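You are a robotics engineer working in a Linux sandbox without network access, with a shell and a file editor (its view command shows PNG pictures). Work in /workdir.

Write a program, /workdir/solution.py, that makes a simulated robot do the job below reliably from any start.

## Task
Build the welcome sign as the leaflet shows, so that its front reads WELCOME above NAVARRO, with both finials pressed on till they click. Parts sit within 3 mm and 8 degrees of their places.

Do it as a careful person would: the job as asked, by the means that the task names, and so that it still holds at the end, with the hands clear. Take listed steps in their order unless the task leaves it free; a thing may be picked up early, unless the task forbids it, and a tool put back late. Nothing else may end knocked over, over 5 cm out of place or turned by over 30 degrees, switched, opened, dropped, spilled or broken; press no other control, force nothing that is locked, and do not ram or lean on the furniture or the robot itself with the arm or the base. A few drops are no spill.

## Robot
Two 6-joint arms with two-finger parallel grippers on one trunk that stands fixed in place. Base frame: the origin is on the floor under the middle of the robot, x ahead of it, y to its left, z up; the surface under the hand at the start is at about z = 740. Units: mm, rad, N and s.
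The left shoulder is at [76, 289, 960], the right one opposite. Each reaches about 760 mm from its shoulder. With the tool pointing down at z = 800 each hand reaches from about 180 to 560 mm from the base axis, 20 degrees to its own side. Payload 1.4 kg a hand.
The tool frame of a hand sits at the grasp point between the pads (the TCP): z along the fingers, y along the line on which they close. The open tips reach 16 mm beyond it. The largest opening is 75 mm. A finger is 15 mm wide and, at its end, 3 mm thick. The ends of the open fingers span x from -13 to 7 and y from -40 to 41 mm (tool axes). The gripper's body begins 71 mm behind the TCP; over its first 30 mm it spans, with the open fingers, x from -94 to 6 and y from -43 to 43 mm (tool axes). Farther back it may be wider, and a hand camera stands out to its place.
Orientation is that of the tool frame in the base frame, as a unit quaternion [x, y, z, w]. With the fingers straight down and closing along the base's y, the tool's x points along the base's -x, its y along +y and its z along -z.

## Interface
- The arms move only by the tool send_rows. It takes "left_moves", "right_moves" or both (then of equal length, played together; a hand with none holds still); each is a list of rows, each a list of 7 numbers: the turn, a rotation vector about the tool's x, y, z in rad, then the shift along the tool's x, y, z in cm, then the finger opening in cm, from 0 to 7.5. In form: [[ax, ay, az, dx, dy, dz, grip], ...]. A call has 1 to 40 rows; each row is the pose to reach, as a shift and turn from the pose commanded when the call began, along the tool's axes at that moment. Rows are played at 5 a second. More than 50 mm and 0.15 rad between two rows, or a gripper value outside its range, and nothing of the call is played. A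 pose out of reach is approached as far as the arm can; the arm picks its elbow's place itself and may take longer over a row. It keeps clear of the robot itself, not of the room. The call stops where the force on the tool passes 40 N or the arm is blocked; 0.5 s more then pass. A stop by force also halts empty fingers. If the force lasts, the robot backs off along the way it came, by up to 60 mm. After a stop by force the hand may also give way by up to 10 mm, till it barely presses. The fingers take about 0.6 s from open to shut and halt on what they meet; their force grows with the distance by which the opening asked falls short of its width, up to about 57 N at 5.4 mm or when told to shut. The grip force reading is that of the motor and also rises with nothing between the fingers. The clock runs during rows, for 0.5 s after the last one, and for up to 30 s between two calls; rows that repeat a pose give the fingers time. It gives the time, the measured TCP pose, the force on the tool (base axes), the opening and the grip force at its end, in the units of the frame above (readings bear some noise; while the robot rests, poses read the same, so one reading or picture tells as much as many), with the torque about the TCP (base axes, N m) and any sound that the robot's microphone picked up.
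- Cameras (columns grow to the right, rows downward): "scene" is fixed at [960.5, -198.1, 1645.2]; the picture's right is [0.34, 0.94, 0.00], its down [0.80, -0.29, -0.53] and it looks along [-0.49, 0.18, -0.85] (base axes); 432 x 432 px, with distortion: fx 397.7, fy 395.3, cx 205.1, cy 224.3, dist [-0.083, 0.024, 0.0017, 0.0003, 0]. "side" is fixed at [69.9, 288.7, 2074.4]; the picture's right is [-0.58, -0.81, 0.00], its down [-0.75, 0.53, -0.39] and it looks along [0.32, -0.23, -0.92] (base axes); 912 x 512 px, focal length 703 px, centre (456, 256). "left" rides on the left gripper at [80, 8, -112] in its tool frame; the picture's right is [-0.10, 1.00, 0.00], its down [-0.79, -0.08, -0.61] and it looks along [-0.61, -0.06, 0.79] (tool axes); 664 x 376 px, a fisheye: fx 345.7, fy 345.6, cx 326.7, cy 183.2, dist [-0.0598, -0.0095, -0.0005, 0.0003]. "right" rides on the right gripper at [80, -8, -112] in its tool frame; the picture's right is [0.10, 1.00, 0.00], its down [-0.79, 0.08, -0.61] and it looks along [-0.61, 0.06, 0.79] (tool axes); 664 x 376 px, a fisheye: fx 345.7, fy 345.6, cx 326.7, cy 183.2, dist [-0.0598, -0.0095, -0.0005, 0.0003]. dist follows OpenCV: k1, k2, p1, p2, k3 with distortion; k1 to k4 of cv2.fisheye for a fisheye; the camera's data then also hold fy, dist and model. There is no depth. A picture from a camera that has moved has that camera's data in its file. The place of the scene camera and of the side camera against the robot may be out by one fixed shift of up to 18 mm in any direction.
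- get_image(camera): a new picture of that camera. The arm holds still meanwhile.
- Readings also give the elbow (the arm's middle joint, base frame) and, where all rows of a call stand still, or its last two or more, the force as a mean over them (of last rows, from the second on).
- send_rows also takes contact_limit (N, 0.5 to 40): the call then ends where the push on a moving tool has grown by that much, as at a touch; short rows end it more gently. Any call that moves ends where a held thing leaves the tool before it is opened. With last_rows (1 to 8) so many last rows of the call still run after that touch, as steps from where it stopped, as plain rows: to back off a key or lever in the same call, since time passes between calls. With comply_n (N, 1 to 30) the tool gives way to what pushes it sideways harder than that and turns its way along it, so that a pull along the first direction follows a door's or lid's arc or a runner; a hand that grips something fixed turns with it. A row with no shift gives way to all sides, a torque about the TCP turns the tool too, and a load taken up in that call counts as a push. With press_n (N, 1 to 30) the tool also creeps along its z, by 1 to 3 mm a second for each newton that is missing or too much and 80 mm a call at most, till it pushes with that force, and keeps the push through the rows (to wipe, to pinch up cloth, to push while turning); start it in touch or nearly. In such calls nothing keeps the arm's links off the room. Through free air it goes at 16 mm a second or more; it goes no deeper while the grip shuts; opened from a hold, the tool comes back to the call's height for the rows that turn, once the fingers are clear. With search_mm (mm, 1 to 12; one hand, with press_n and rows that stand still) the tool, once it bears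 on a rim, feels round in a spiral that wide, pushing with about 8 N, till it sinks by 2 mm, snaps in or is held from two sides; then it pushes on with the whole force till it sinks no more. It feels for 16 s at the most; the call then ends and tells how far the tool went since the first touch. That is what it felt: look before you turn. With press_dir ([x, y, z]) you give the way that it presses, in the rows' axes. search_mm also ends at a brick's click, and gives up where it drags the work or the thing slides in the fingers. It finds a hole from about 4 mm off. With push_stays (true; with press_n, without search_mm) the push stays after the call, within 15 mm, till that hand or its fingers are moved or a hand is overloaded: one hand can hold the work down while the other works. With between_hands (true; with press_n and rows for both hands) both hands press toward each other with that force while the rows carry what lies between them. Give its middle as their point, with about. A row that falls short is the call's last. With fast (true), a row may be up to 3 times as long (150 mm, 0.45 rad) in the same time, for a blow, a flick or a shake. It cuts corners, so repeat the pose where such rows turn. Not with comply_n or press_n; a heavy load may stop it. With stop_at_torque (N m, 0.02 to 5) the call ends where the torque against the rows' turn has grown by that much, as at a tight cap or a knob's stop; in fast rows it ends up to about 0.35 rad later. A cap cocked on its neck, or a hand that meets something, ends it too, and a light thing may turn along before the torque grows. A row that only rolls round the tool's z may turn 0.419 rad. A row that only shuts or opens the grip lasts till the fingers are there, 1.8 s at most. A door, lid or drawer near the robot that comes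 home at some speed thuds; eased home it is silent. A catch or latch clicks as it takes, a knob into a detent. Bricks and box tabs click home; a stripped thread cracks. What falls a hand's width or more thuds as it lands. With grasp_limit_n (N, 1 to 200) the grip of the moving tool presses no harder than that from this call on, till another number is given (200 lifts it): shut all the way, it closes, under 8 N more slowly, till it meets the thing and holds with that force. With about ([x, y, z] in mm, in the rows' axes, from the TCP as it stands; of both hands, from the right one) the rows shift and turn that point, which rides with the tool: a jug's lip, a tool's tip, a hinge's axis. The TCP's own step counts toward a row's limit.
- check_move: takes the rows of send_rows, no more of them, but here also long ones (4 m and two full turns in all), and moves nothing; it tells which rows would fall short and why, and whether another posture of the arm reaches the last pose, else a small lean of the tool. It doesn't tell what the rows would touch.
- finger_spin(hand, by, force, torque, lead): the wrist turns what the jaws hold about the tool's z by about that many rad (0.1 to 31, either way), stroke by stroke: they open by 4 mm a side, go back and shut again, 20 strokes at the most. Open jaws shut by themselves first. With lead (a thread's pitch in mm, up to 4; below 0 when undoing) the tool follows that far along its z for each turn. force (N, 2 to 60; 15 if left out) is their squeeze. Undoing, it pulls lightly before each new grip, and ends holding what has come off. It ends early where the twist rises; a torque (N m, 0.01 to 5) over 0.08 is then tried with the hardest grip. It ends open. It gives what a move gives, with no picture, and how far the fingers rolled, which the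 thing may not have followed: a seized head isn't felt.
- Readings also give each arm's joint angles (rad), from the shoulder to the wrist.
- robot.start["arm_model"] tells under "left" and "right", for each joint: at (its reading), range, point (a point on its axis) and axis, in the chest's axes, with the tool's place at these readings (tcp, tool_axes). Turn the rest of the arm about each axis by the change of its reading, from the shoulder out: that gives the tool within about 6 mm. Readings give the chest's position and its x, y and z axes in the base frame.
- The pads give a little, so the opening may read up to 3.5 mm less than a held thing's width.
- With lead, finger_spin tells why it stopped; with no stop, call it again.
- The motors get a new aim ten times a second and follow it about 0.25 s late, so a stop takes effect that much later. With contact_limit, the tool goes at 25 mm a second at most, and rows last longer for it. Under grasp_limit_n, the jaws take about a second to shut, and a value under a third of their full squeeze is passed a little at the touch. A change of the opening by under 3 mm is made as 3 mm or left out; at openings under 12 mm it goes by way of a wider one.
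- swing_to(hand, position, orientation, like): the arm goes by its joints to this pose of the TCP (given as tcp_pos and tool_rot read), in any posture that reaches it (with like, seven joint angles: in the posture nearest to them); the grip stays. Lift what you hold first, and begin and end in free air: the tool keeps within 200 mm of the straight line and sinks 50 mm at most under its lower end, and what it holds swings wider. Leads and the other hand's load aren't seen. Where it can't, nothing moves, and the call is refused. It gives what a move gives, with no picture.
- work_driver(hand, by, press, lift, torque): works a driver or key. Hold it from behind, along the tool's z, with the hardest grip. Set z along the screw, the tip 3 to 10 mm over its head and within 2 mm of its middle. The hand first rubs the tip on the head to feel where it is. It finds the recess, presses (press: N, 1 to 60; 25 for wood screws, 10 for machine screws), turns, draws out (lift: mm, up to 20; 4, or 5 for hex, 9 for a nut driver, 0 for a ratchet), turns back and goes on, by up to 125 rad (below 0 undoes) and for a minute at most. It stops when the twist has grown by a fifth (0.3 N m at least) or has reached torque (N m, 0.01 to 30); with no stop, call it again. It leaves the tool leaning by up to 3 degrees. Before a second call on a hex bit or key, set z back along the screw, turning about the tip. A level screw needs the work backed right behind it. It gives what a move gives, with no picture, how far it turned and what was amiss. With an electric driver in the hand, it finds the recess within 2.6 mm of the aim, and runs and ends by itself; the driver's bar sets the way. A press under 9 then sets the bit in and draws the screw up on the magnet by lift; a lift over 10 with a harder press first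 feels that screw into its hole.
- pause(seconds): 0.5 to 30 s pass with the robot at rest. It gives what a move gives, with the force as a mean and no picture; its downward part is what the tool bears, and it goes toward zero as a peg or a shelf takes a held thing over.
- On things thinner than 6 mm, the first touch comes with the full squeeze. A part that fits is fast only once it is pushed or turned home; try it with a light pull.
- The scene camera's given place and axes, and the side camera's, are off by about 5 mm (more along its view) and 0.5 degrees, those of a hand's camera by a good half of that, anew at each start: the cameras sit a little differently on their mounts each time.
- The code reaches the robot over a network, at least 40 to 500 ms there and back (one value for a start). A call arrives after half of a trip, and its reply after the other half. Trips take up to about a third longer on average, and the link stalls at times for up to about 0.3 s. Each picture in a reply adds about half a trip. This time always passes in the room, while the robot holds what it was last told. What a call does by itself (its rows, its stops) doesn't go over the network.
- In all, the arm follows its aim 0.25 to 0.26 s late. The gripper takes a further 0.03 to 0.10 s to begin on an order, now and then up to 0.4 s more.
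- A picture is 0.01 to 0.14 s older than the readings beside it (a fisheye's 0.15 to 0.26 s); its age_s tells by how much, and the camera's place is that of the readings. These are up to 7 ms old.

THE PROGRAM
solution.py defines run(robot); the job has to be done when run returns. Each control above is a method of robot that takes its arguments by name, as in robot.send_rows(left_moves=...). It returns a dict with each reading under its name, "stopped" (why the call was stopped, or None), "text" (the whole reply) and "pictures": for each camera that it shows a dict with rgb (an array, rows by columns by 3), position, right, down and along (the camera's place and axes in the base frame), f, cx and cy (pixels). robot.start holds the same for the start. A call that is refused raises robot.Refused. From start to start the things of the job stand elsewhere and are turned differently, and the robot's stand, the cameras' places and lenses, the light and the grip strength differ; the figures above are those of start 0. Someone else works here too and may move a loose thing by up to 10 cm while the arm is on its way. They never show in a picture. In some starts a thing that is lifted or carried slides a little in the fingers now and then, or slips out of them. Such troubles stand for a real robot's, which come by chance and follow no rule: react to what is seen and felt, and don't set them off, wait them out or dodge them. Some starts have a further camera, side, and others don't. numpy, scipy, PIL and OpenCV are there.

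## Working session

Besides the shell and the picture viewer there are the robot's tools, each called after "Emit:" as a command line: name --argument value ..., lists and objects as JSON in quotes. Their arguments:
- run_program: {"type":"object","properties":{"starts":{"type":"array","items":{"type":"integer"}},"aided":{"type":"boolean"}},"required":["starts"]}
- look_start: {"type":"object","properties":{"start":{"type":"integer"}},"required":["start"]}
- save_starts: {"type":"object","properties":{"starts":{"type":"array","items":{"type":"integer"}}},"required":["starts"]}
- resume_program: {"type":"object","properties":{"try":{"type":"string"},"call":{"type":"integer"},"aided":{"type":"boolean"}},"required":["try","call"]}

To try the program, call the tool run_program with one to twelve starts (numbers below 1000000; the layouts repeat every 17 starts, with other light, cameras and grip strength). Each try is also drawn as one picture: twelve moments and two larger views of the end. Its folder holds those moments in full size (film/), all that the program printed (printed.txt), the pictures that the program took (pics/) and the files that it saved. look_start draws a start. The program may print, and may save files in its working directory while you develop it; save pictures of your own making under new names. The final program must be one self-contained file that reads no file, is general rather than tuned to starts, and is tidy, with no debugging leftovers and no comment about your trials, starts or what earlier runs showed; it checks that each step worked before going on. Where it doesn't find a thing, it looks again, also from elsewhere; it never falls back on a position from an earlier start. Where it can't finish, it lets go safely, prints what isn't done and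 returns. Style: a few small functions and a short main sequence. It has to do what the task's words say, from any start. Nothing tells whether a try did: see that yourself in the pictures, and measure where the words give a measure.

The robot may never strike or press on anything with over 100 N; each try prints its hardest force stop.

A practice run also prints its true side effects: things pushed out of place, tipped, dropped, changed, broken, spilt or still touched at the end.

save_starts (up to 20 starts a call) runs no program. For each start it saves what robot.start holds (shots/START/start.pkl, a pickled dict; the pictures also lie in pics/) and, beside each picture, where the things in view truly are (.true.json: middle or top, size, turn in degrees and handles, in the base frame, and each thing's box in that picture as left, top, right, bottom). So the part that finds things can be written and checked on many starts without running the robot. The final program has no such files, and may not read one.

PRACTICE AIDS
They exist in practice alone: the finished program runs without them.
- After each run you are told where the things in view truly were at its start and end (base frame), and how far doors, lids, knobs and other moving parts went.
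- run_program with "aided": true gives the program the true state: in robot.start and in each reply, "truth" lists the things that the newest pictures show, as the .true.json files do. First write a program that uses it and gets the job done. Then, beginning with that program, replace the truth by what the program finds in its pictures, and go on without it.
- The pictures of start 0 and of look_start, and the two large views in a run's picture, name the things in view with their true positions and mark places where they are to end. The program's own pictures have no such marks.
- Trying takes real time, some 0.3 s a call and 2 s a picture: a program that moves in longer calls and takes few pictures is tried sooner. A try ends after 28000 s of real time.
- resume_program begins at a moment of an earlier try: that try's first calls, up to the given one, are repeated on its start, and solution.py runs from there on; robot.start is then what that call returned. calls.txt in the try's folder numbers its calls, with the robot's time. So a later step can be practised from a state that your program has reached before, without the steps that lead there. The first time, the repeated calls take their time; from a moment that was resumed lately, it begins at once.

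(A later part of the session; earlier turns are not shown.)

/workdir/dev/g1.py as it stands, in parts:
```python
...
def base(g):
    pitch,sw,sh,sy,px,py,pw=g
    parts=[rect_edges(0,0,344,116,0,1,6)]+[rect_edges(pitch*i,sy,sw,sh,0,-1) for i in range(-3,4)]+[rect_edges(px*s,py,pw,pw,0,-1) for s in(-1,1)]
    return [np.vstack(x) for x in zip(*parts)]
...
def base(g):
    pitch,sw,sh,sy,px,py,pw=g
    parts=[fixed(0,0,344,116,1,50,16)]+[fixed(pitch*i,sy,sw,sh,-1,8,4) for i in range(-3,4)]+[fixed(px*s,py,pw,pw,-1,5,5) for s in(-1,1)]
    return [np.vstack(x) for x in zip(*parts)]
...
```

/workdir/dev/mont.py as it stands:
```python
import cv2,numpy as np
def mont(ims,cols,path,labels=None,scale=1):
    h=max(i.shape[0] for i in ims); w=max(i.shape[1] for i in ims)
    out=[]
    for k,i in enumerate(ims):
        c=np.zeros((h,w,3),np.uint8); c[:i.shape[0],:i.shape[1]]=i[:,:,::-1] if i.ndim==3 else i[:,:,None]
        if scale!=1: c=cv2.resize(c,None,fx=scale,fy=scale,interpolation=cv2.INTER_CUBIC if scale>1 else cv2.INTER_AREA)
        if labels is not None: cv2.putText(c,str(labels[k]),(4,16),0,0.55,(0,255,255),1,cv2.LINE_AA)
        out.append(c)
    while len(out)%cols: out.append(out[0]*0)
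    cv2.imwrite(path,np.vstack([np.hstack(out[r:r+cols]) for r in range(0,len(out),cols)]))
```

View /workdir/tmp/a.png

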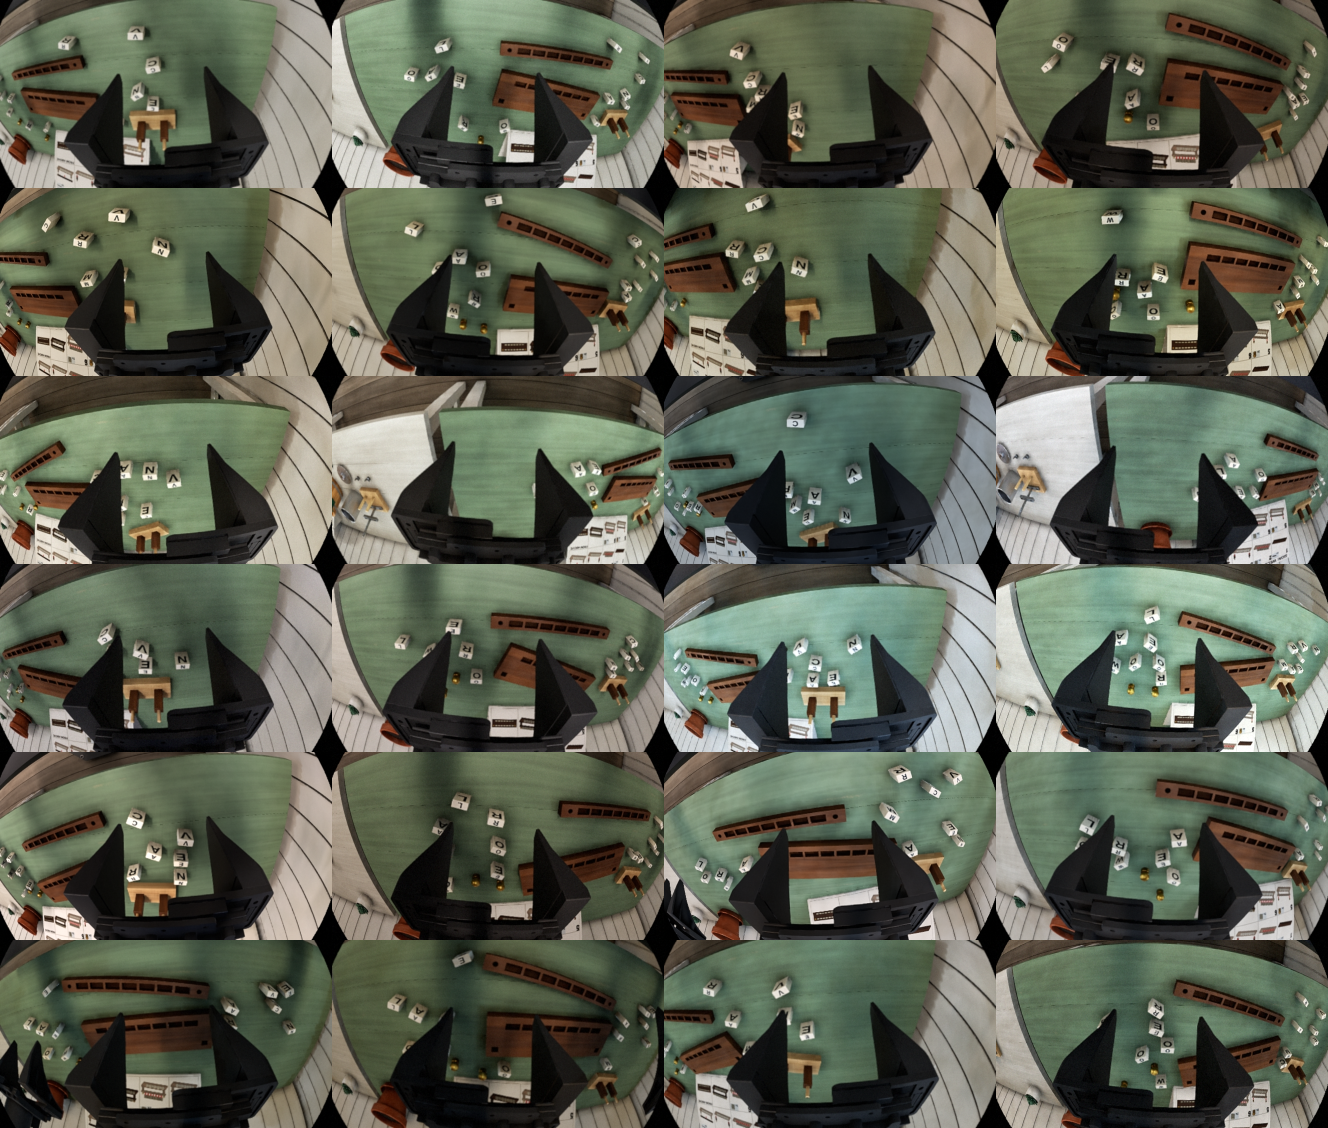

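```bash
mkdir -p /workdir/src; cd /workdir
cat > dev/build.sh <<'EOF'
#!/bin/bash
cd /workdir/src; python3 - <<'PY'
import glob
open('/workdir/dev/sign.py','w').write('\n\n'.join(open(f).read().strip('\n')+'\n' for f in sorted(glob.glob('[0-9]*.py'))))
PY
EOF
chmod +x dev/build.sh
cat > src/10_geometry.py <<'EOF'
"""Builds the welcome sign: WELCOME on the rail above NAVARRO on the base.

The arms first calibrate themselves on the sign's base. Every part is then found by fitting
its edges in the hand cameras, before it is taken, while it is held and after it is let go.
Lengths are in mm, poses are 4 x 4 matrices in the robot's base frame.
"""
import itertools

import cv2
import numpy as np
from scipy.spatial.transform import Rotation

TABLE = 740.0


class Trouble(Exception):
    """A step did not work out."""


# ---------------------------------------------------------------- poses

def pose(R=np.eye(3), p=(0, 0, 0)):
    M = np.eye(4)
    M[:3, :3], M[:3, 3] = R, p
    return M


def shift(x=0.0, y=0.0, z=0.0):
    return pose(p=(x, y, z))


def turn(x=0.0, y=0.0, z=0.0):
    """A turn given as a rotation vector in degrees."""
    return pose(cv2.Rodrigues(np.radians([x, y, z]))[0])


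def nudge(step):
    """The pose for a shift (mm) and a rotation vector (degrees)."""
    return shift(*step[:3]) @ turn(*step[3:6])


def step_of(M):
    return np.r_[M[:3, 3], Rotation.from_matrix(M[:3, :3]).as_rotvec(degrees=True)]


def inv(M):
    return np.linalg.inv(M)


def apply(M, points):
    return np.asarray(points, float) @ M[:3, :3].T + M[:3, 3]


def unit(v):
    return v / np.maximum(np.linalg.norm(v, axis=-1, keepdims=True), 1e-9)


def heading(M):
    """The direction of a pose's x axis on the table, in degrees."""
    return np.degrees(np.arctan2(M[1, 0], M[0, 0]))


def tilt(M):
    return np.degrees(np.arccos(np.clip(M[2, 2], -1, 1)))


def blend(A, B, t):
    """The pose a share t of the straight way from A to B."""
    spin = step_of(inv(A) @ B)[3:] * t
    return pose((A @ turn(*spin))[:3, :3], A[:3, 3] + (B[:3, 3] - A[:3, 3]) * t)


def aim(position, yaw=0.0, lean=0.0):
    """A tool pose that points down and leans outward, toward the direction yaw."""
    return shift(*position) @ turn(z=yaw) @ turn(y=180 - lean)


def ramp(x, low, high):
    return np.clip((x - low) / (high - low), 0, 1)


# ---------------------------------------------------------------- kinematics

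UPPER_ARM, FOREARM, FOREARM_BEND = 264.0, np.hypot(245, 60), np.degrees(np.arctan2(60, 245))
WRIST, REACH, CRANK = 74.0, 166.2, 44.0
JOINT_LOW = np.array([-110, -85, FOREARM_BEND + 14, -86, -85, -115])
JOINT_HIGH = np.array([110, 115, 170, 86, 85, 115])


def forward(side, q):
    """The tool pose for joint angles in degrees; side is 1 for the left arm, -1 for the right."""
    return (shift(60, 300 * side, 960) @ turn(z=q[0]) @ shift(20) @ turn(y=q[1]) @ shift(z=UPPER_ARM)
            @ turn(y=q[2] - 90) @ shift(245, 0, 60) @ turn(y=q[3]) @ shift(WRIST) @ turn(z=q[4])
            @ turn(x=q[5]) @ shift(REACH, 0, -CRANK) @ turn(y=90))


def inverse(side, M):
    """Joint angles for tool poses (one or many); a pose too far away gives a stretched arm."""
    x, y, z, p = (M[..., :3, i] for i in range(4))
    wx, wy, wz = np.moveaxis(p - REACH * z - CRANK * x - [60, 300 * side, 960], -1, 0)
    swing = np.arctan2(wy, wx)
    out = np.stack([np.cos(swing), np.sin(swing), 0 * swing], -1)
    across = np.cross([0, 0, 1], out)
    yaw = np.arcsin(np.clip((z * across).sum(-1), -1, 1))
    pitch = np.arctan2(-z[..., 2], (z * out).sum(-1))
    up = out * np.sin(pitch)[..., None] + np.cos(pitch)[..., None] * [0, 0, 1]
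    roll = np.arctan2((y * up).sum(-1), -(x * up).sum(-1))
    r, h = np.hypot(wx, wy) - 20 - WRIST * np.cos(pitch), wz + WRIST * np.sin(pitch)
    bend = np.arccos(np.clip((r * r + h * h - UPPER_ARM ** 2 - FOREARM ** 2) / (2 * UPPER_ARM * FOREARM), -1, 1))
    lift = np.arctan2(r, h) - np.arctan2(FOREARM * np.sin(bend), UPPER_ARM + FOREARM * np.cos(bend))
    elbow = bend + np.radians(FOREARM_BEND)
    return np.degrees(np.stack([swing, lift, elbow, pitch - lift - elbow + np.pi / 2, yaw, roll], -1))


def leeway(side, M):
    """Degrees that the nearest joint has left to its limit; below 0 the pose is out of reach."""
    q = inverse(side, M)
    return np.minimum(q - JOINT_LOW, JOINT_HIGH - q).min(-1)
EOF
cat > src/20_parts.py <<'EOF'
# ---------------------------------------------------------------- the parts

OUTLINE, CREASE, HOLE = range(3)
COLOURS = WHITE, WOOD, PALE, BRASS, GREEN, BLACK = range(6)
PITCH, SLOT, SLOT_DEPTH, POST_X, ROW_Y = 38.0, (32.8, 16.8), 12.0, 150.0, 34.0
TENON, SHOULDER, POST_TOP, PIN = 16.0, 78.0, 118.0, 5.0
BALL, BALL_Z, COLLAR, COLLAR_Z = 13.0, 29.0, 11.0, 14.0
TIP = np.array([6.5, 0, 16])


def edge_rows(points, along, inward, kind, colour):
    """Edge samples as rows: point, direction, way into the face beside it, kind, colour of that face."""
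    rows = np.empty((len(points), 11))
    rows[:, :3], rows[:, 3:6], rows[:, 6:9], rows[:, 9], rows[:, 10] = points, along, inward, kind, colour
    return rows


def line(a, b, inward, kind, colour, gap=3.0):
    a, b = np.array(a, float), np.array(b, float)
    length = np.linalg.norm(b - a)
    share = np.linspace(1.5 / length, 1 - 1.5 / length, int(np.clip(length / gap, 3, 45)))
    return edge_rows(a + share[:, None] * (b - a), (b - a) / length, inward, kind, colour)


def circle(count):
    angle = np.arange(count) * 2 * np.pi / count
    return np.c_[np.cos(angle), np.sin(angle), 0 * angle], np.c_[-np.sin(angle), np.cos(angle), 0 * angle]


class Box:
    def __init__(self, size, centre, colour):
        self.half, self.centre, self.colour = np.array(size) / 2, np.array(centre, float), colour

    def edges(self, eye):
        rows = []
        for (i, j), si, sj in itertools.product(((0, 1), (0, 2), (1, 2)), (-1, 1), (-1, 1)):
            one, other, along = np.eye(3)[i] * si, np.eye(3)[j] * sj, np.eye(3)[3 - i - j] * self.half
            middle = self.centre + (one + other) * self.half
            facing = unit(eye - middle) @ np.c_[one, other]
            if facing.max() > 0 and not 0 < facing.min() < 0.08:
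                inward = -other if facing[0] > facing[1] else -one
                rows.append(line(middle - along, middle + along, inward, int(facing.min() > 0), self.colour))
        return np.vstack(rows)


class Rod:
    """A cylinder along z."""

    def __init__(self, radius, low, high, colour):
        self.radius, self.low, self.high, self.colour = radius, low, high, colour
        self.half = np.array([0.85 * radius, 0.85 * radius, (high - low) / 2])
        self.centre = np.array([0, 0, (low + high) / 2])

    def edges(self, eye):
        out, along = circle(20)
        facing = unit(eye - out * self.radius - self.centre)
        near = (facing * out).sum(1)
        rows = []
        for z, up in ((self.low, -1), (self.high, 1)):
            cap_seen = (eye[2] - z) * up > 0
            keep = (near < -0.2) if cap_seen else (near > 0.2)
            inward = -out[keep] if cap_seen else [0, 0, -up]
            rows.append(edge_rows(out[keep] * self.radius + [0, 0, z], along[keep], inward, OUTLINE, self.colour))
        spread = np.arccos(min(self.radius / max(np.hypot(*eye[:2]), 1e-6), 1))
        for angle in np.arctan2(eye[1], eye[0]) + np.array([-spread, spread]):
            rim = np.array([np.cos(angle), np.sin(angle), 0]) * self.radius
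            rows.append(line(rim + [0, 0, self.low], rim + [0, 0, self.high], -unit(rim), OUTLINE, self.colour, 2))
        return np.vstack(rows)


class Ball:
    def __init__(self, radius, z, colour):
        self.radius, self.colour = radius, colour
        self.half, self.centre = np.full(3, 0.72 * radius), np.array([0, 0, z])

    def edges(self, eye):
        way = unit(eye - self.centre)
        first = unit(np.cross(way, [0.3, 0.5, 0.8]))
        out, along = (v @ np.array([first, np.cross(way, first), way]) for v in circle(36))
        return edge_rows(self.centre + out * self.radius, along, -out, OUTLINE, self.colour)


def square_hole(x, y, size):
    corners = np.array([(-1, -1, 0), (1, -1, 0), (1, 1, 0), (-1, 1, 0)]) * [*size, 0] / 2 + [x, y, 0]
    return np.vstack([line(a, b, unit((a + b) / 2 - [x, y, 0]), HOLE, WOOD)
                      for a, b in zip(corners, np.roll(corners, -1, 0))])


def round_hole(x, radius):
    out, along = circle(16)
    return edge_rows(out * radius + [x, 0, 0], along, out, HOLE, WOOD)


class Shape:
    """A part's solids and the holes in its top. x runs along the rows, y to the sign's back, z up."""

    def __init__(self, name, solids, holes=()):
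        self.name, self.solids, self.holes = name, solids, list(holes)

    def edges(self, eye):
        return np.vstack([solid.edges(eye) for solid in self.solids] + (self.holes if eye[2] > 0 else []))


class Fingers:
    """The outer edges and the points of both fingers, in the tool frame."""
    solids = []

    def __init__(self, opening):
        self.opening = opening

    def edges(self, eye):
        rows = []
        for s in (-1, 1):
            point = TIP + [0, s * self.opening / 2, 0]
            knee = point + [0, s * 6.4, -25]
            rows += [line(point + [0, s * 2.2, -1], knee, [0, -s, 0], OUTLINE, BLACK, 1.5),
                     line(knee + [0, s * 0.4, -1], knee + [0, s * 8.8, -19], [0, -s, 0], OUTLINE, BLACK, 1.5),
                     edge_rows(np.tile(point + [0, s * 0.8, 0], (4, 1)), [0, 1, 0], [0, 0, -1], OUTLINE, BLACK)]
        return np.vstack(rows)


BASE = Shape("base", [Box((344, 116, 26), (0, 0, -13), WOOD)],
             [square_hole(PITCH * i, -ROW_Y, SLOT) for i in range(-3, 4)]
             + [square_hole(x, ROW_Y, (16.4, 16.4)) for x in (-POST_X, POST_X)])
RAIL = Shape("rail", [Box((344, 32, 22), (0, 0, -11), WOOD)],
             [square_hole(PITCH * i, 0, SLOT) for i in range(-3, 4)] + [round_hole(x, 5.5) for x in (-POST_X, POST_X)])
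BLOCK = Shape("letter", [Box((32, 16, 46), (0, 0, 23), WHITE)])
POST = Shape("post", [Box((24, 24, SHOULDER - TENON), (0, 0, (SHOULDER + TENON) / 2), WOOD),
                      Box((15.6, 15.6, TENON), (0, 0, TENON / 2), WOOD), Rod(PIN, SHOULDER, POST_TOP, PALE)])
FINIAL = Shape("finial", [Ball(BALL, BALL_Z, BRASS), Rod(COLLAR, 0, COLLAR_Z, BRASS)])


class Part:
    def __init__(self, shape, where, letter=""):
        self.shape, self.pose, self.letter = shape, where, letter

    def __str__(self):
        return f"{self.shape.name} {self.letter}".strip()


def blocked(points, eye, parts):
    """Which of the points are hidden from the eye by these parts."""
    hidden = np.zeros(len(points), bool)
    for part in parts:
        into = inv(part.pose)
        start, way = apply(into, eye), (points - eye) @ into[:3, :3].T + 1e-9
        for solid in part.shape.solids:
            ends = (solid.centre - start + np.array([[[-1]], [[1]]]) * (solid.half - 0.3)) / way
            enter, leave = ends.min(0).max(1), ends.max(0).min(1)
            hidden |= (enter < leave) & (enter < 1) & (leave > 0)
    return hidden
EOF
cat > src/30_vision.py <<'EOF'
# ---------------------------------------------------------------- pictures

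def hand_hulls(opening):
    """Convex pieces, as points in the tool frame, that cover the gripper as its own camera sees it."""
    hulls = [list(itertools.product((-94, 9), np.linspace(-62, 62, 9), (-70, -105)))]
    for s in (-1, 1):
        cuts = [(16.5, 5, 2.6), (-9, -12, 7), (-45, -45, 24), (-72, -70, 36)]
        rings = [[(x, s * (opening / 2 + y), z) for x in (back, 7) for y in (0, thick)] for z, back, thick in cuts]
        hulls += [a + b for a, b in zip(rings, rings[1:])]
    return [np.array(hull, float) for hull in hulls]


def table_colour(rgb):
    """The colour of the green table in a camera's picture."""
    smooth = cv2.GaussianBlur(rgb.astype(np.float32), (0, 0), 2) + 1
    red, green = smooth[..., 0], smooth[..., 1]
    lit = green > 50
    greenest = np.percentile((red / green)[lit], 15)
    return np.median(smooth[lit & (red / green < greenest + 0.06)], axis=0)


class View:
    """A hand camera's picture, with the camera's pose and maps of the colours in it."""

    def __init__(self, picture, camera, table, mount, opening):
        self.focal = np.array([picture["f"], picture["fy"]])
        self.middle, self.bend = np.array([picture["cx"], picture["cy"]]), np.array(picture["dist"])
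        self.camera, self.tool = camera, camera @ inv(mount)
        self.image = picture["rgb"].astype(np.float32) * np.float32([0.81, 1, 0.835] / table)
        red, green, blue = cv2.split(cv2.GaussianBlur(self.image, (0, 0), 0.8) + 0.06)
        warm, cold = np.log(red / green), np.log(blue / green)
        neutral = ramp(warm, -0.13, -0.07) * ramp(warm, 0.16, 0.10) * ramp(cold, -0.3, -0.2)
        brass = ramp(cold, -0.42, -0.55) * ramp(warm, 0.5, 0.4) * ramp(warm, -0.1, 0.0)
        self.colours = np.float32([neutral, ramp(warm, 0.15, 0.27), ramp(warm, 0.0, 0.08) * ramp(cold, -0.1, -0.2),
                                   brass, ramp(warm, -0.07, -0.13) * (1 - brass), ramp(green, 0.75, 0.55)])
        self.lens = self.lens_mask()
        self.clear = self.lens.copy()
        for hull in hand_hulls(opening):
            corners = cv2.convexHull(np.int32(self.project(apply(self.tool, hull)).round()))
            cv2.fillConvexPoly(self.clear, corners, 0)
        self.clear = cv2.erode(self.clear, np.ones((3, 3)))

    def lens_mask(self):
        """Where the fisheye's circle holds a picture."""
        inside = np.zeros(self.image.shape[:2], np.float32)
        cv2.circle(inside, tuple(int(c) for c in self.middle), int(0.93 * self.focal[0]), 1, -1)
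        inside[:4], inside[-4:], inside[:, :4], inside[:, -4:] = 0, 0, 0, 0
        return inside

    @property
    def eye(self):
        return self.camera[:3, 3]

    def project(self, points):
        x, y, z = np.moveaxis((points - self.eye) @ self.camera[:3, :3], -1, 0)
        radius = np.hypot(x, y) + 1e-9
        angle = np.minimum(np.arctan2(radius, z), 1.45)
        scale = angle * np.polyval([*self.bend[::-1], 1], angle * angle) / radius
        return np.stack([x * scale, y * scale], -1) * self.focal + self.middle


def sample(image, pixels, smooth=cv2.INTER_LINEAR):
    """The image's values at pixels, given as an array of shape (n, m, 2)."""
    return cv2.remap(image, np.float32(pixels), None, smooth)


def plane(M, xs, ys):
    """The grid of points xs by ys in a pose's x-y plane."""
    return apply(M, np.stack([*np.meshgrid(xs, ys), np.zeros((len(ys), len(xs)))], -1))


# ---------------------------------------------------------------- fitting a shape's edges

STEP = 0.5
RESTING = (6, 6, 0.8, 0.4, 0.4, 6)


class Scan:
    """How strongly a view shows an edge along the normal of each visible edge sample of a shape."""

    def __init__(self, view, shape, where, others, reach):
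        rows = shape.edges(apply(inv(where), view.eye))
        points = apply(where, rows[:, :3])
        pixels = view.project(points)
        clear = view.lens if isinstance(shape, Fingers) else view.clear
        seen = (sample(clear, pixels[None])[0] > 0.99) & ~blocked(points, view.eye, [Part(shape, where), *others])
        rows, self.points, self.pixels = rows[seen], points[seen], pixels[seen]
        self.count = len(rows)
        if not self.count:
            return
        along, inward = (view.project(self.points + 0.1 * rows[:, i:i + 3] @ where[:3, :3].T) - self.pixels for i in (3, 6))
        along = unit(along)
        self.normals = along[:, ::-1] * [1, -1]
        self.normals *= np.where((self.normals * inward).sum(1) > 0, -1, 1)[:, None]
        self.offsets = np.arange(-reach - 3, reach + 3.01, STEP)
        across = self.pixels[:, None] + self.offsets[:, None] * self.normals[:, None]
        profile = sum(sample(view.image, across + k * along[:, None], cv2.INTER_CUBIC) for k in (-1, 0, 1)) / 3
        inside = np.zeros(across.shape[:2], np.float32)
        for colour in np.unique(rows[:, 10]).astype(int):
            inside[rows[:, 10] == colour] = sample(view.colours[colour], across[rows[:, 10] == colour])
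        drop = profile[:, 4:-8] - profile[:, 8:-4]
        self.slope = np.where(rows[:, 9:10] == HOLE, np.maximum(drop[..., 0], 0), np.linalg.norm(drop, axis=-1))
        fitting = np.maximum(inside[:, :-12], inside[:, 2:-10])
        fitting = np.where(rows[:, 9:10] == CREASE, np.minimum(fitting, inside[:, 10:-2]), fitting)
        level = np.minimum(profile[:, 4:-8].max(-1), profile[:, 8:-4].max(-1))
        self.strength = fitting * self.slope / (self.slope + 0.04 + 0.08 * level)
        self.offsets = self.offsets[6:-6]
        arms = self.points - apply(where, middle_of(shape))
        moves = [np.eye(3)[i] for i in range(3)] + [np.radians(np.cross(np.eye(3)[i], arms)) for i in range(3)]
        self.gain = np.stack([((view.project(self.points + 0.1 * m) - self.pixels) * self.normals).sum(1) * 10
                              for m in moves], 1)

    def peaks(self):
        """Each sample's best edge: its offset in pixels and its strength."""
        before, at, after = self.slope[:, :-2], self.slope[:, 1:-1], self.slope[:, 2:]
        worth = self.strength[:, 1:-1] * ((at >= before) & (at > after))
        best = (worth * np.exp(-0.7 * (self.offsets[1:-1] / self.offsets[-1]) ** 2)).argmax(1)
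        i = np.arange(self.count)
        a, b, c = before[i, best], at[i, best], after[i, best]
        finer = np.clip(0.5 * (a - c) / np.minimum(a - 2 * b + c, -1e-9), -1, 1)
        return self.offsets[best + 1] + finer * STEP, worth[i, best]


def middle_of(shape):
    return shape.solids[0].centre if shape.solids else np.zeros(3)


def moved(where, shape, step):
    """The pose after a step along and about the base frame's axes through the shape's middle."""
    middle = apply(where, middle_of(shape))
    return shift(*middle) @ nudge(step) @ shift(*-middle) @ where


class Fit:
    """The pose at which a shape's edges lie best on those in the views.

    doubt holds the standard deviations of the guess, along and about the given axes. share tells
    how many of the visible edge samples were met, and count how many there are.
    """

    def __init__(self, views, shape, guess, doubt, others=(), axes=np.eye(3), search=True):
        self.shape, self.others, self.pose = shape, others, guess
        self.views = views
        self.spread = np.kron(np.eye(2), axes) * np.array(doubt, float)
        self.state, self.share, self.count = np.zeros(6), 0.0, 0
        if search:
            self.search(guess)
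        for reach in (3.5, 2.5, 2.0):
            self.refine(guess, reach)

    def scans(self, reach):
        return [s for s in (Scan(v, self.shape, self.pose, self.others, reach) for v in self.views) if s.count]

    def search(self, guess):
        """Tries many poses within the doubt, ever closer around the best ones."""
        dice = np.random.default_rng(0)
        for width, reach in ((1.0, 24), (0.4, 10)):
            scans = self.scans(reach)
            if not scans:
                return
            gain = np.vstack([s.gain for s in scans]) @ self.spread
            strength = np.vstack([s.strength for s in scans])
            tries = dice.normal(size=(700, 6)) * width
            for blur in (3, 2, 1.5, 1):
                soft = np.pad(cv2.GaussianBlur(np.float32(strength), (13, 1), blur), ((0, 0), (1, 1)))
                column = np.clip(np.rint((tries @ gain.T + reach) / STEP).astype(int) + 1, 0, soft.shape[1] - 1)
                worth = soft[np.arange(len(soft)), column].mean(1) - 0.004 * ((self.state + tries) ** 2).sum(1)
                best = tries[np.argsort(-worth)[:14]]
                tries = np.vstack([best, np.repeat(best, 28, 0) + dice.normal(size=(392, 6)) * 0.1 * width * blur])
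            self.state = self.state + best[0]
            self.pose = moved(guess, self.shape, self.spread @ self.state)

    def refine(self, guess, reach):
        scans = self.scans(reach)
        self.count = sum(s.count for s in scans)
        if not scans:
            return
        gain = np.vstack([s.gain for s in scans]) @ self.spread
        offset, strength = np.hstack([s.peaks() for s in scans])
        change = np.zeros(6)
        for width in np.geomspace(reach / 2, reach / 4, 5):
            weight = ramp(strength, 0.15, 0.6) / (1 + ((offset - gain @ change) / width) ** 2) ** 2
            self.weights = gain.T @ (gain * weight[:, None]) + np.eye(6)
            change = np.linalg.solve(self.weights, gain.T @ (weight * offset) - self.state)
        self.state = self.state + change
        self.pose = moved(guess, self.shape, self.spread @ self.state)
        self.met = (strength > 0.3) & (np.abs(offset - gain @ change) < 0.8)
        self.share = self.met.mean()

    def good(self, share=0.55, count=25):
        return self.share >= share and self.count >= count
EOF
cat > dev/dbg.py <<'EOF'
import sys; sys.path.insert(0,'/workdir/dev')
from sign import *
import sign, pickle, time
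from mont import mont
np.set_printoptions(precision=2,suppress=True,linewidth=170)
def camera_of(pic): return pose(Rotation.from_matrix(np.array([pic['right'],pic['down'],pic['along']]).T).as_matrix(),pic['position'])
def show(view,parts=(),scale=1,crop=None,mask=False,others=None):
    im=(np.clip(view.image*0.5,0,1)**0.8*255).astype(np.uint8)
    if mask: im[view.clear<0.5]=im[view.clear<0.5]//2+np.uint8([0,0,90])
    im=cv2.resize(im,None,fx=scale,fy=scale,interpolation=cv2.INTER_CUBIC)
    for p in parts:
        s=Scan(view,p.shape,p.pose,[o for o in (parts if others is None else others) if o is not p],2)
        if not s.count: continue
        o,w=s.peaks()
        for u,a,b in zip(s.pixels,o,w):
            c=(0,255,255) if abs(a)<0.8 and b>0.3 else (255,0,255)
            x,y=np.int32(((u+0.5)*scale-0.5).round())
            im[max(y,0):y+1+(scale>1),max(x,0):x+1+(scale>1)]=c
    if crop is not None:
        c,w,h=crop; u,v=np.int32(view.project(np.array(c,float))*scale)
        u=np.clip(u-w//2,0,im.shape[1]-w); v=np.clip(v-h//2,0,im.shape[0]-h); im=im[v:v+h,u:u+w]
    return np.ascontiguousarray(im[::-1,::-1])
EOF
dev/build.sh; cd dev; cat > t4.py <<'EOF'
from dbg import *
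ims=[]
for run_ in ('004_start2','004_start8'):
    s,L,M0=pickle.load(open(f'../tmp/{run_}.pkl','rb'))
    for h,side in(('left',1),('right',-1)):
        Tt=pose(Rotation.from_quat(s[h+'_tool_rot']).as_matrix(),s[h+'_tcp_pos'])
        q=inverse(side,Tt); print(q,np.degrees(s[h+'_joint angles']),step_of(inv(forward(side,q))@Tt))
        tab=table_colour(s['pictures'][h]['rgb']); mount=inv(Tt)@camera_of(s['pictures'][h])
        G=[l for l in L if l['tag']=='grip' and l['hand']==h]
        fs=[]
        for l in G:
            w=l['r'][h+'_gripper_width']; t=time.time()
            v=View(l['pic'],mount,tab,mount,w); t1=time.time()
            f=Fit([v],Fingers(w),np.eye(4),(3,3,3,.2,.2,.2)); fs.append((v,w,f))
            print(w,step_of(f.pose),round(f.share,2),f.count,round(t1-t,3),round(time.time()-t1,3))
        for v,w,f in (fs[-1],fs[-2]):
            v=View(G[-1 if w>5 else -2]['pic'],mount,tab,inv(f.pose)@mount,w)
            ims.append(show(v,[Part(Fingers(w),f.pose)],2,crop=((0,0,-20),640,340),mask=True))
mont(ims,2,'../tmp/a.png')
EOF
python3 t4.py
```

```text
[ 25.78   5.26 102.98  71.3    0.67  25.67] [-25.78   5.33   0.   103.02  71.28  90.58 -25.73] [ 0.  0.  0.  0.  0. -0.]
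50.0 [ 1.77 -1.32 -3.11 -0.02  0.04  0.02] 0.8 66 0.019 0.013
32.0 [ 2.02 -1.27 -2.25 -0.02  0.07 -0.  ] 0.71 66 0.018 0.012
23.9 [ 2.73 -1.17 -2.97 -0.    0.05  0.01] 0.68 66 0.017 0.013
16.0 [ 3.67 -0.98 -4.57  0.02  0.02 -0.01] 0.77 66 0.018 0.013
7.9 [ 1.91 -1.54 -1.38  0.06  0.03 -0.01] 0.61 66 0.017 0.013
0.0 [ 0.26 -1.35 -1.22 -0.06  0.01  0.01] 0.77 66 0.018 0.014
74.5 [ 0.97 -1.48 -1.94 -0.02  0.02  0.02] 0.91 66 0.017 0.013
[18.49 17.04 88.8  74.41  0.33 18.49] [18.51 17.02  0.   88.81 74.43 89.78 18.62] [ 0.  0.  0. -0. -0. -0.]
50.0 [ 6.99 -1.04 -6.1  -0.03  0.05  0.03] 0.53 66 0.007 0.015
32.0 [ 1.39  2.   -0.55 -0.03  0.01  0.01] 0.67 66 0.006 0.013
23.9 [ 0.47  2.27  0.07 -0.03 -0.    0.02] 0.76 66 0.006 0.012
16.0 [ 2.77 -0.85  1.33 -0.01  0.    0.01] 0.45 66 0.007 0.013
7.9 [ 2.16 -0.8   2.03 -0.01  0.   -0.  ] 0.68 66 0.008 0.013
0.0 [ 2.94 -1.01 -1.56 -0.02  0.05  0.  ] 0.7 66 0.008 0.013
75.1 [ 7.17 -1.38 -6.36  0.01  0.03 -0.05] 0.73 66 0.019 0.014
[26.24  5.51 91.86 82.17  0.41 26.36] [-26.18   5.5    0.    91.9   82.22  90.53 -26.3 ] [ 0.  0. -0. -0. -0.  0.]
50.0 [-0.12 -0.02 -6.81 -0.    0.01  0.02] 0.64 66 0.005 0.012
31.8 [ 1.17  0.17 -9.11  0.01  0.02  0.02] 0.73 66 0.006 0.012
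24.1 [ 1.15  0.17 -8.77  0.02  0.01  0.01] 0.65 66 0.004 0.011
16.1 [ 1.13  0.29 -8.95  0.    0.    0.01] 0.53 66 0.006 0.014
8.0 [-3.74 -0.53 -1.64  0.02  0.02 -0.01] 0.56 66 0.005 0.01
0.0 [-2.68 -0.18 -5.1   0.    0.03 -0.  ] 0.77 66 0.004 0.01
74.9 [-0.49 -0.08 -6.56  0.    0.04  0.04] 0.73 66 0.006 0.014
[12.81  9.16 88.31 82.83  0.19 12.81] [12.78  9.11  0.   88.29 82.79 89.78 12.78] [ 0. -0.  0.  0.  0. -0.]
50.0 [-0.95 -2.61 -3.38  0.01  0.03  0.  ] 0.82 66 0.005 0.011
31.8 [ 0.05 -2.58 -4.16  0.02  0.05 -0.01] 0.71 66 0.005 0.014
24.1 [ 0.56 -2.66 -5.02  0.01  0.05 -0.  ] 0.71 66 0.006 0.014
16.1 [ 0.88 -2.65 -4.5   0.01  0.05  0.  ] 0.76 66 0.006 0.014
8.0 [ 1.3  -2.73 -4.93  0.01  0.03 -0.01] 0.7 66 0.005 0.01
0.0 [-1.49 -2.48 -2.53  0.    0.03 -0.  ] 0.77 66 0.005 0.01
74.5 [-1.76 -2.59 -2.65  0.02 -0.01 -0.  ] 0.85 66 0.005 0.011
```

View /workdir/tmp/a.png

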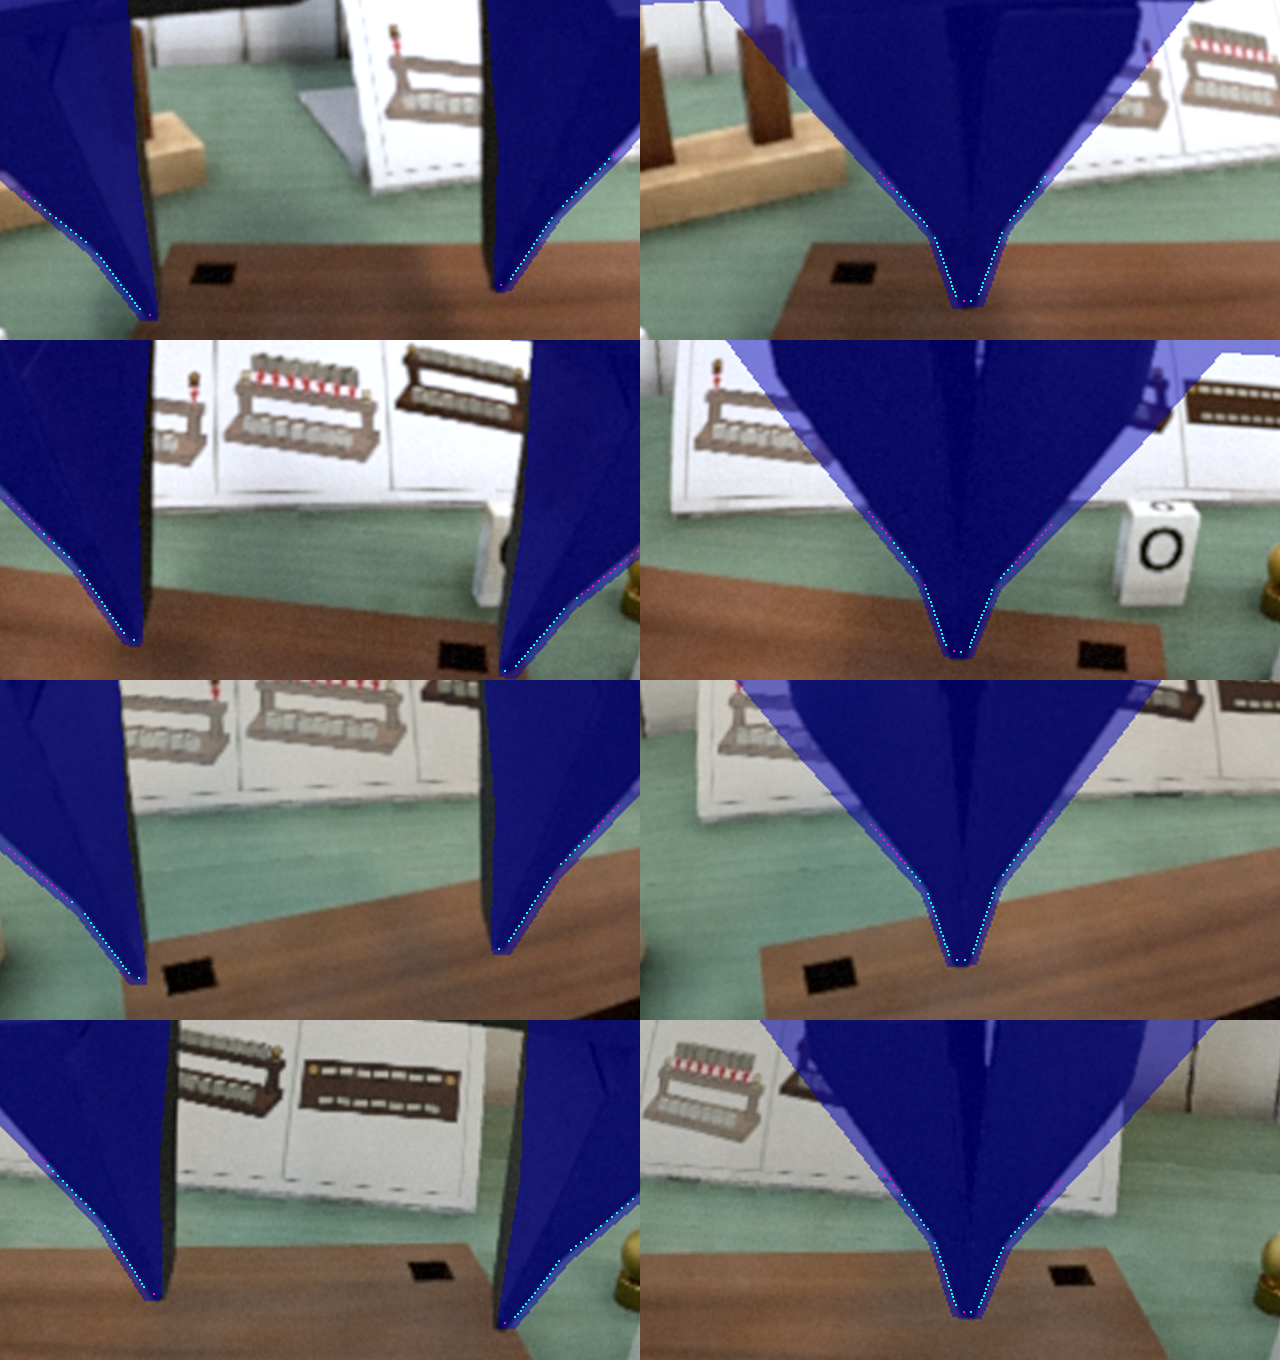

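```bash
cd /workdir/dev; cat > t5.py <<'EOF'
from dbg import *
from scipy.optimize import least_squares
class F2(Fingers):
    def __init__(s,w,g): s.opening=w; s.g=g
    def edges(s,eye):
        t0,kx,ky,kz,ex,ey,b0,b1,b2,b3=s.g; rows=[]
        def ln(a,b,inw,n,lo=.1,hi=.9):
            a=np.array(a,float);b=np.array(b,float)
            return edge_rows(a+np.linspace(lo,hi,n)[:,None]*(b-a),unit(b-a),inw,OUTLINE,BLACK)
        for k in(-1,1):
            o=np.array([0,k*s.opening/2,0]); m=np.array([1,k,1])
            P=[o+m*p for p in np.array([(6.5,t0,16),(kx,ky,kz),(ex,ey,-26)])]
            rows+=[ln(P[0],P[1],[0,-k,0],14,.12),ln(P[1],P[2],[0,-k,0],10),edge_rows(np.tile(o+m*[6.5,0.8,16],(4,1)),[0,1,0],[0,0,-1],OUTLINE,BLACK)]
            if s.opening>30:
                B=[o+m*p for p in np.array([(b0,0,14),(b1,0,0),(b2,0,-20),(b3,0,-45)])]
                rows+=[ln(a,b,[0,k,0],6) for a,b in zip(B,B[1:])]
        return np.vstack(rows)
D=[];k=0;X0=[(1,-1.4,-2),(7,-1.3,-6),(-.5,0,-6.5),(-1.7,-2.6,-2.6)]
for run_ in ('004_start2','004_start8'):
    s,L,M0=pickle.load(open(f'../tmp/{run_}.pkl','rb'))
    for h in('left','right'):
        Tt=pose(Rotation.from_quat(s[h+'_tool_rot']).as_matrix(),s[h+'_tcp_pos'])
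        tab=table_colour(s['pictures'][h]['rgb']); mount=inv(Tt)@camera_of(s['pictures'][h])
        for l in L:
            if l['tag']=='grip' and l['hand']==h:
                w=l['r'][h+'_gripper_width']; D.append((k,w,View(l['pic'],mount,tab,mount,w)))
        k+=1
x=np.r_[2,6.5,6.4,-9,6.5,14.5,0,-14,-30,-60,np.ravel(X0)]
sign.blocked=lambda p,e,o:np.zeros(len(p),bool)
for reach in (6,5,4,3,2.5,2,2,2):
    ms=[]
    for k,w,v in D:
        v.lens[:]=1
        sc=Scan(v,F2(w,x[:10]),shift(*x[10+3*k:13+3*k]),(),reach); o,st=sc.peaks(); ms.append((sc.pixels+o[:,None]*sc.normals,sc.normals,st>0.3))
    def res(x): return np.concatenate([((v.project(F2(w,x[:10]).edges(0)[:,:3]+x[10+3*k:13+3*k])-u)*n).sum(1)[ok] for (k,w,v),(u,n,ok) in zip(D,ms)])
    r=least_squares(res,x,loss='cauchy',f_scale=reach/5,max_nfev=8); x=r.x
print(x[:10],x[10:].reshape(-1,3),np.median(np.abs(r.fun)))
ims=[show(v,[Part(F2(w,x[:10]),shift(*x[10+3*k:13+3*k]))],2,crop=((0,0,-25),640,340)) for k,w,v in (D[6],D[5],D[13],D[8])]
mont(ims,2,'../tmp/a.png')
EOF
python3 t5.py
```

```text
[  2.89   6.7    7.62 -11.33   7.11  13.39  -5.83 -17.15 -28.32 -43.11] [[-1.36 -1.65  4.02]
 [ 5.78 -1.21 -4.14]
 [-2.18 -0.22 -3.92]
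 [-4.36 -2.36  4.24]] 0.16743318810860736
```

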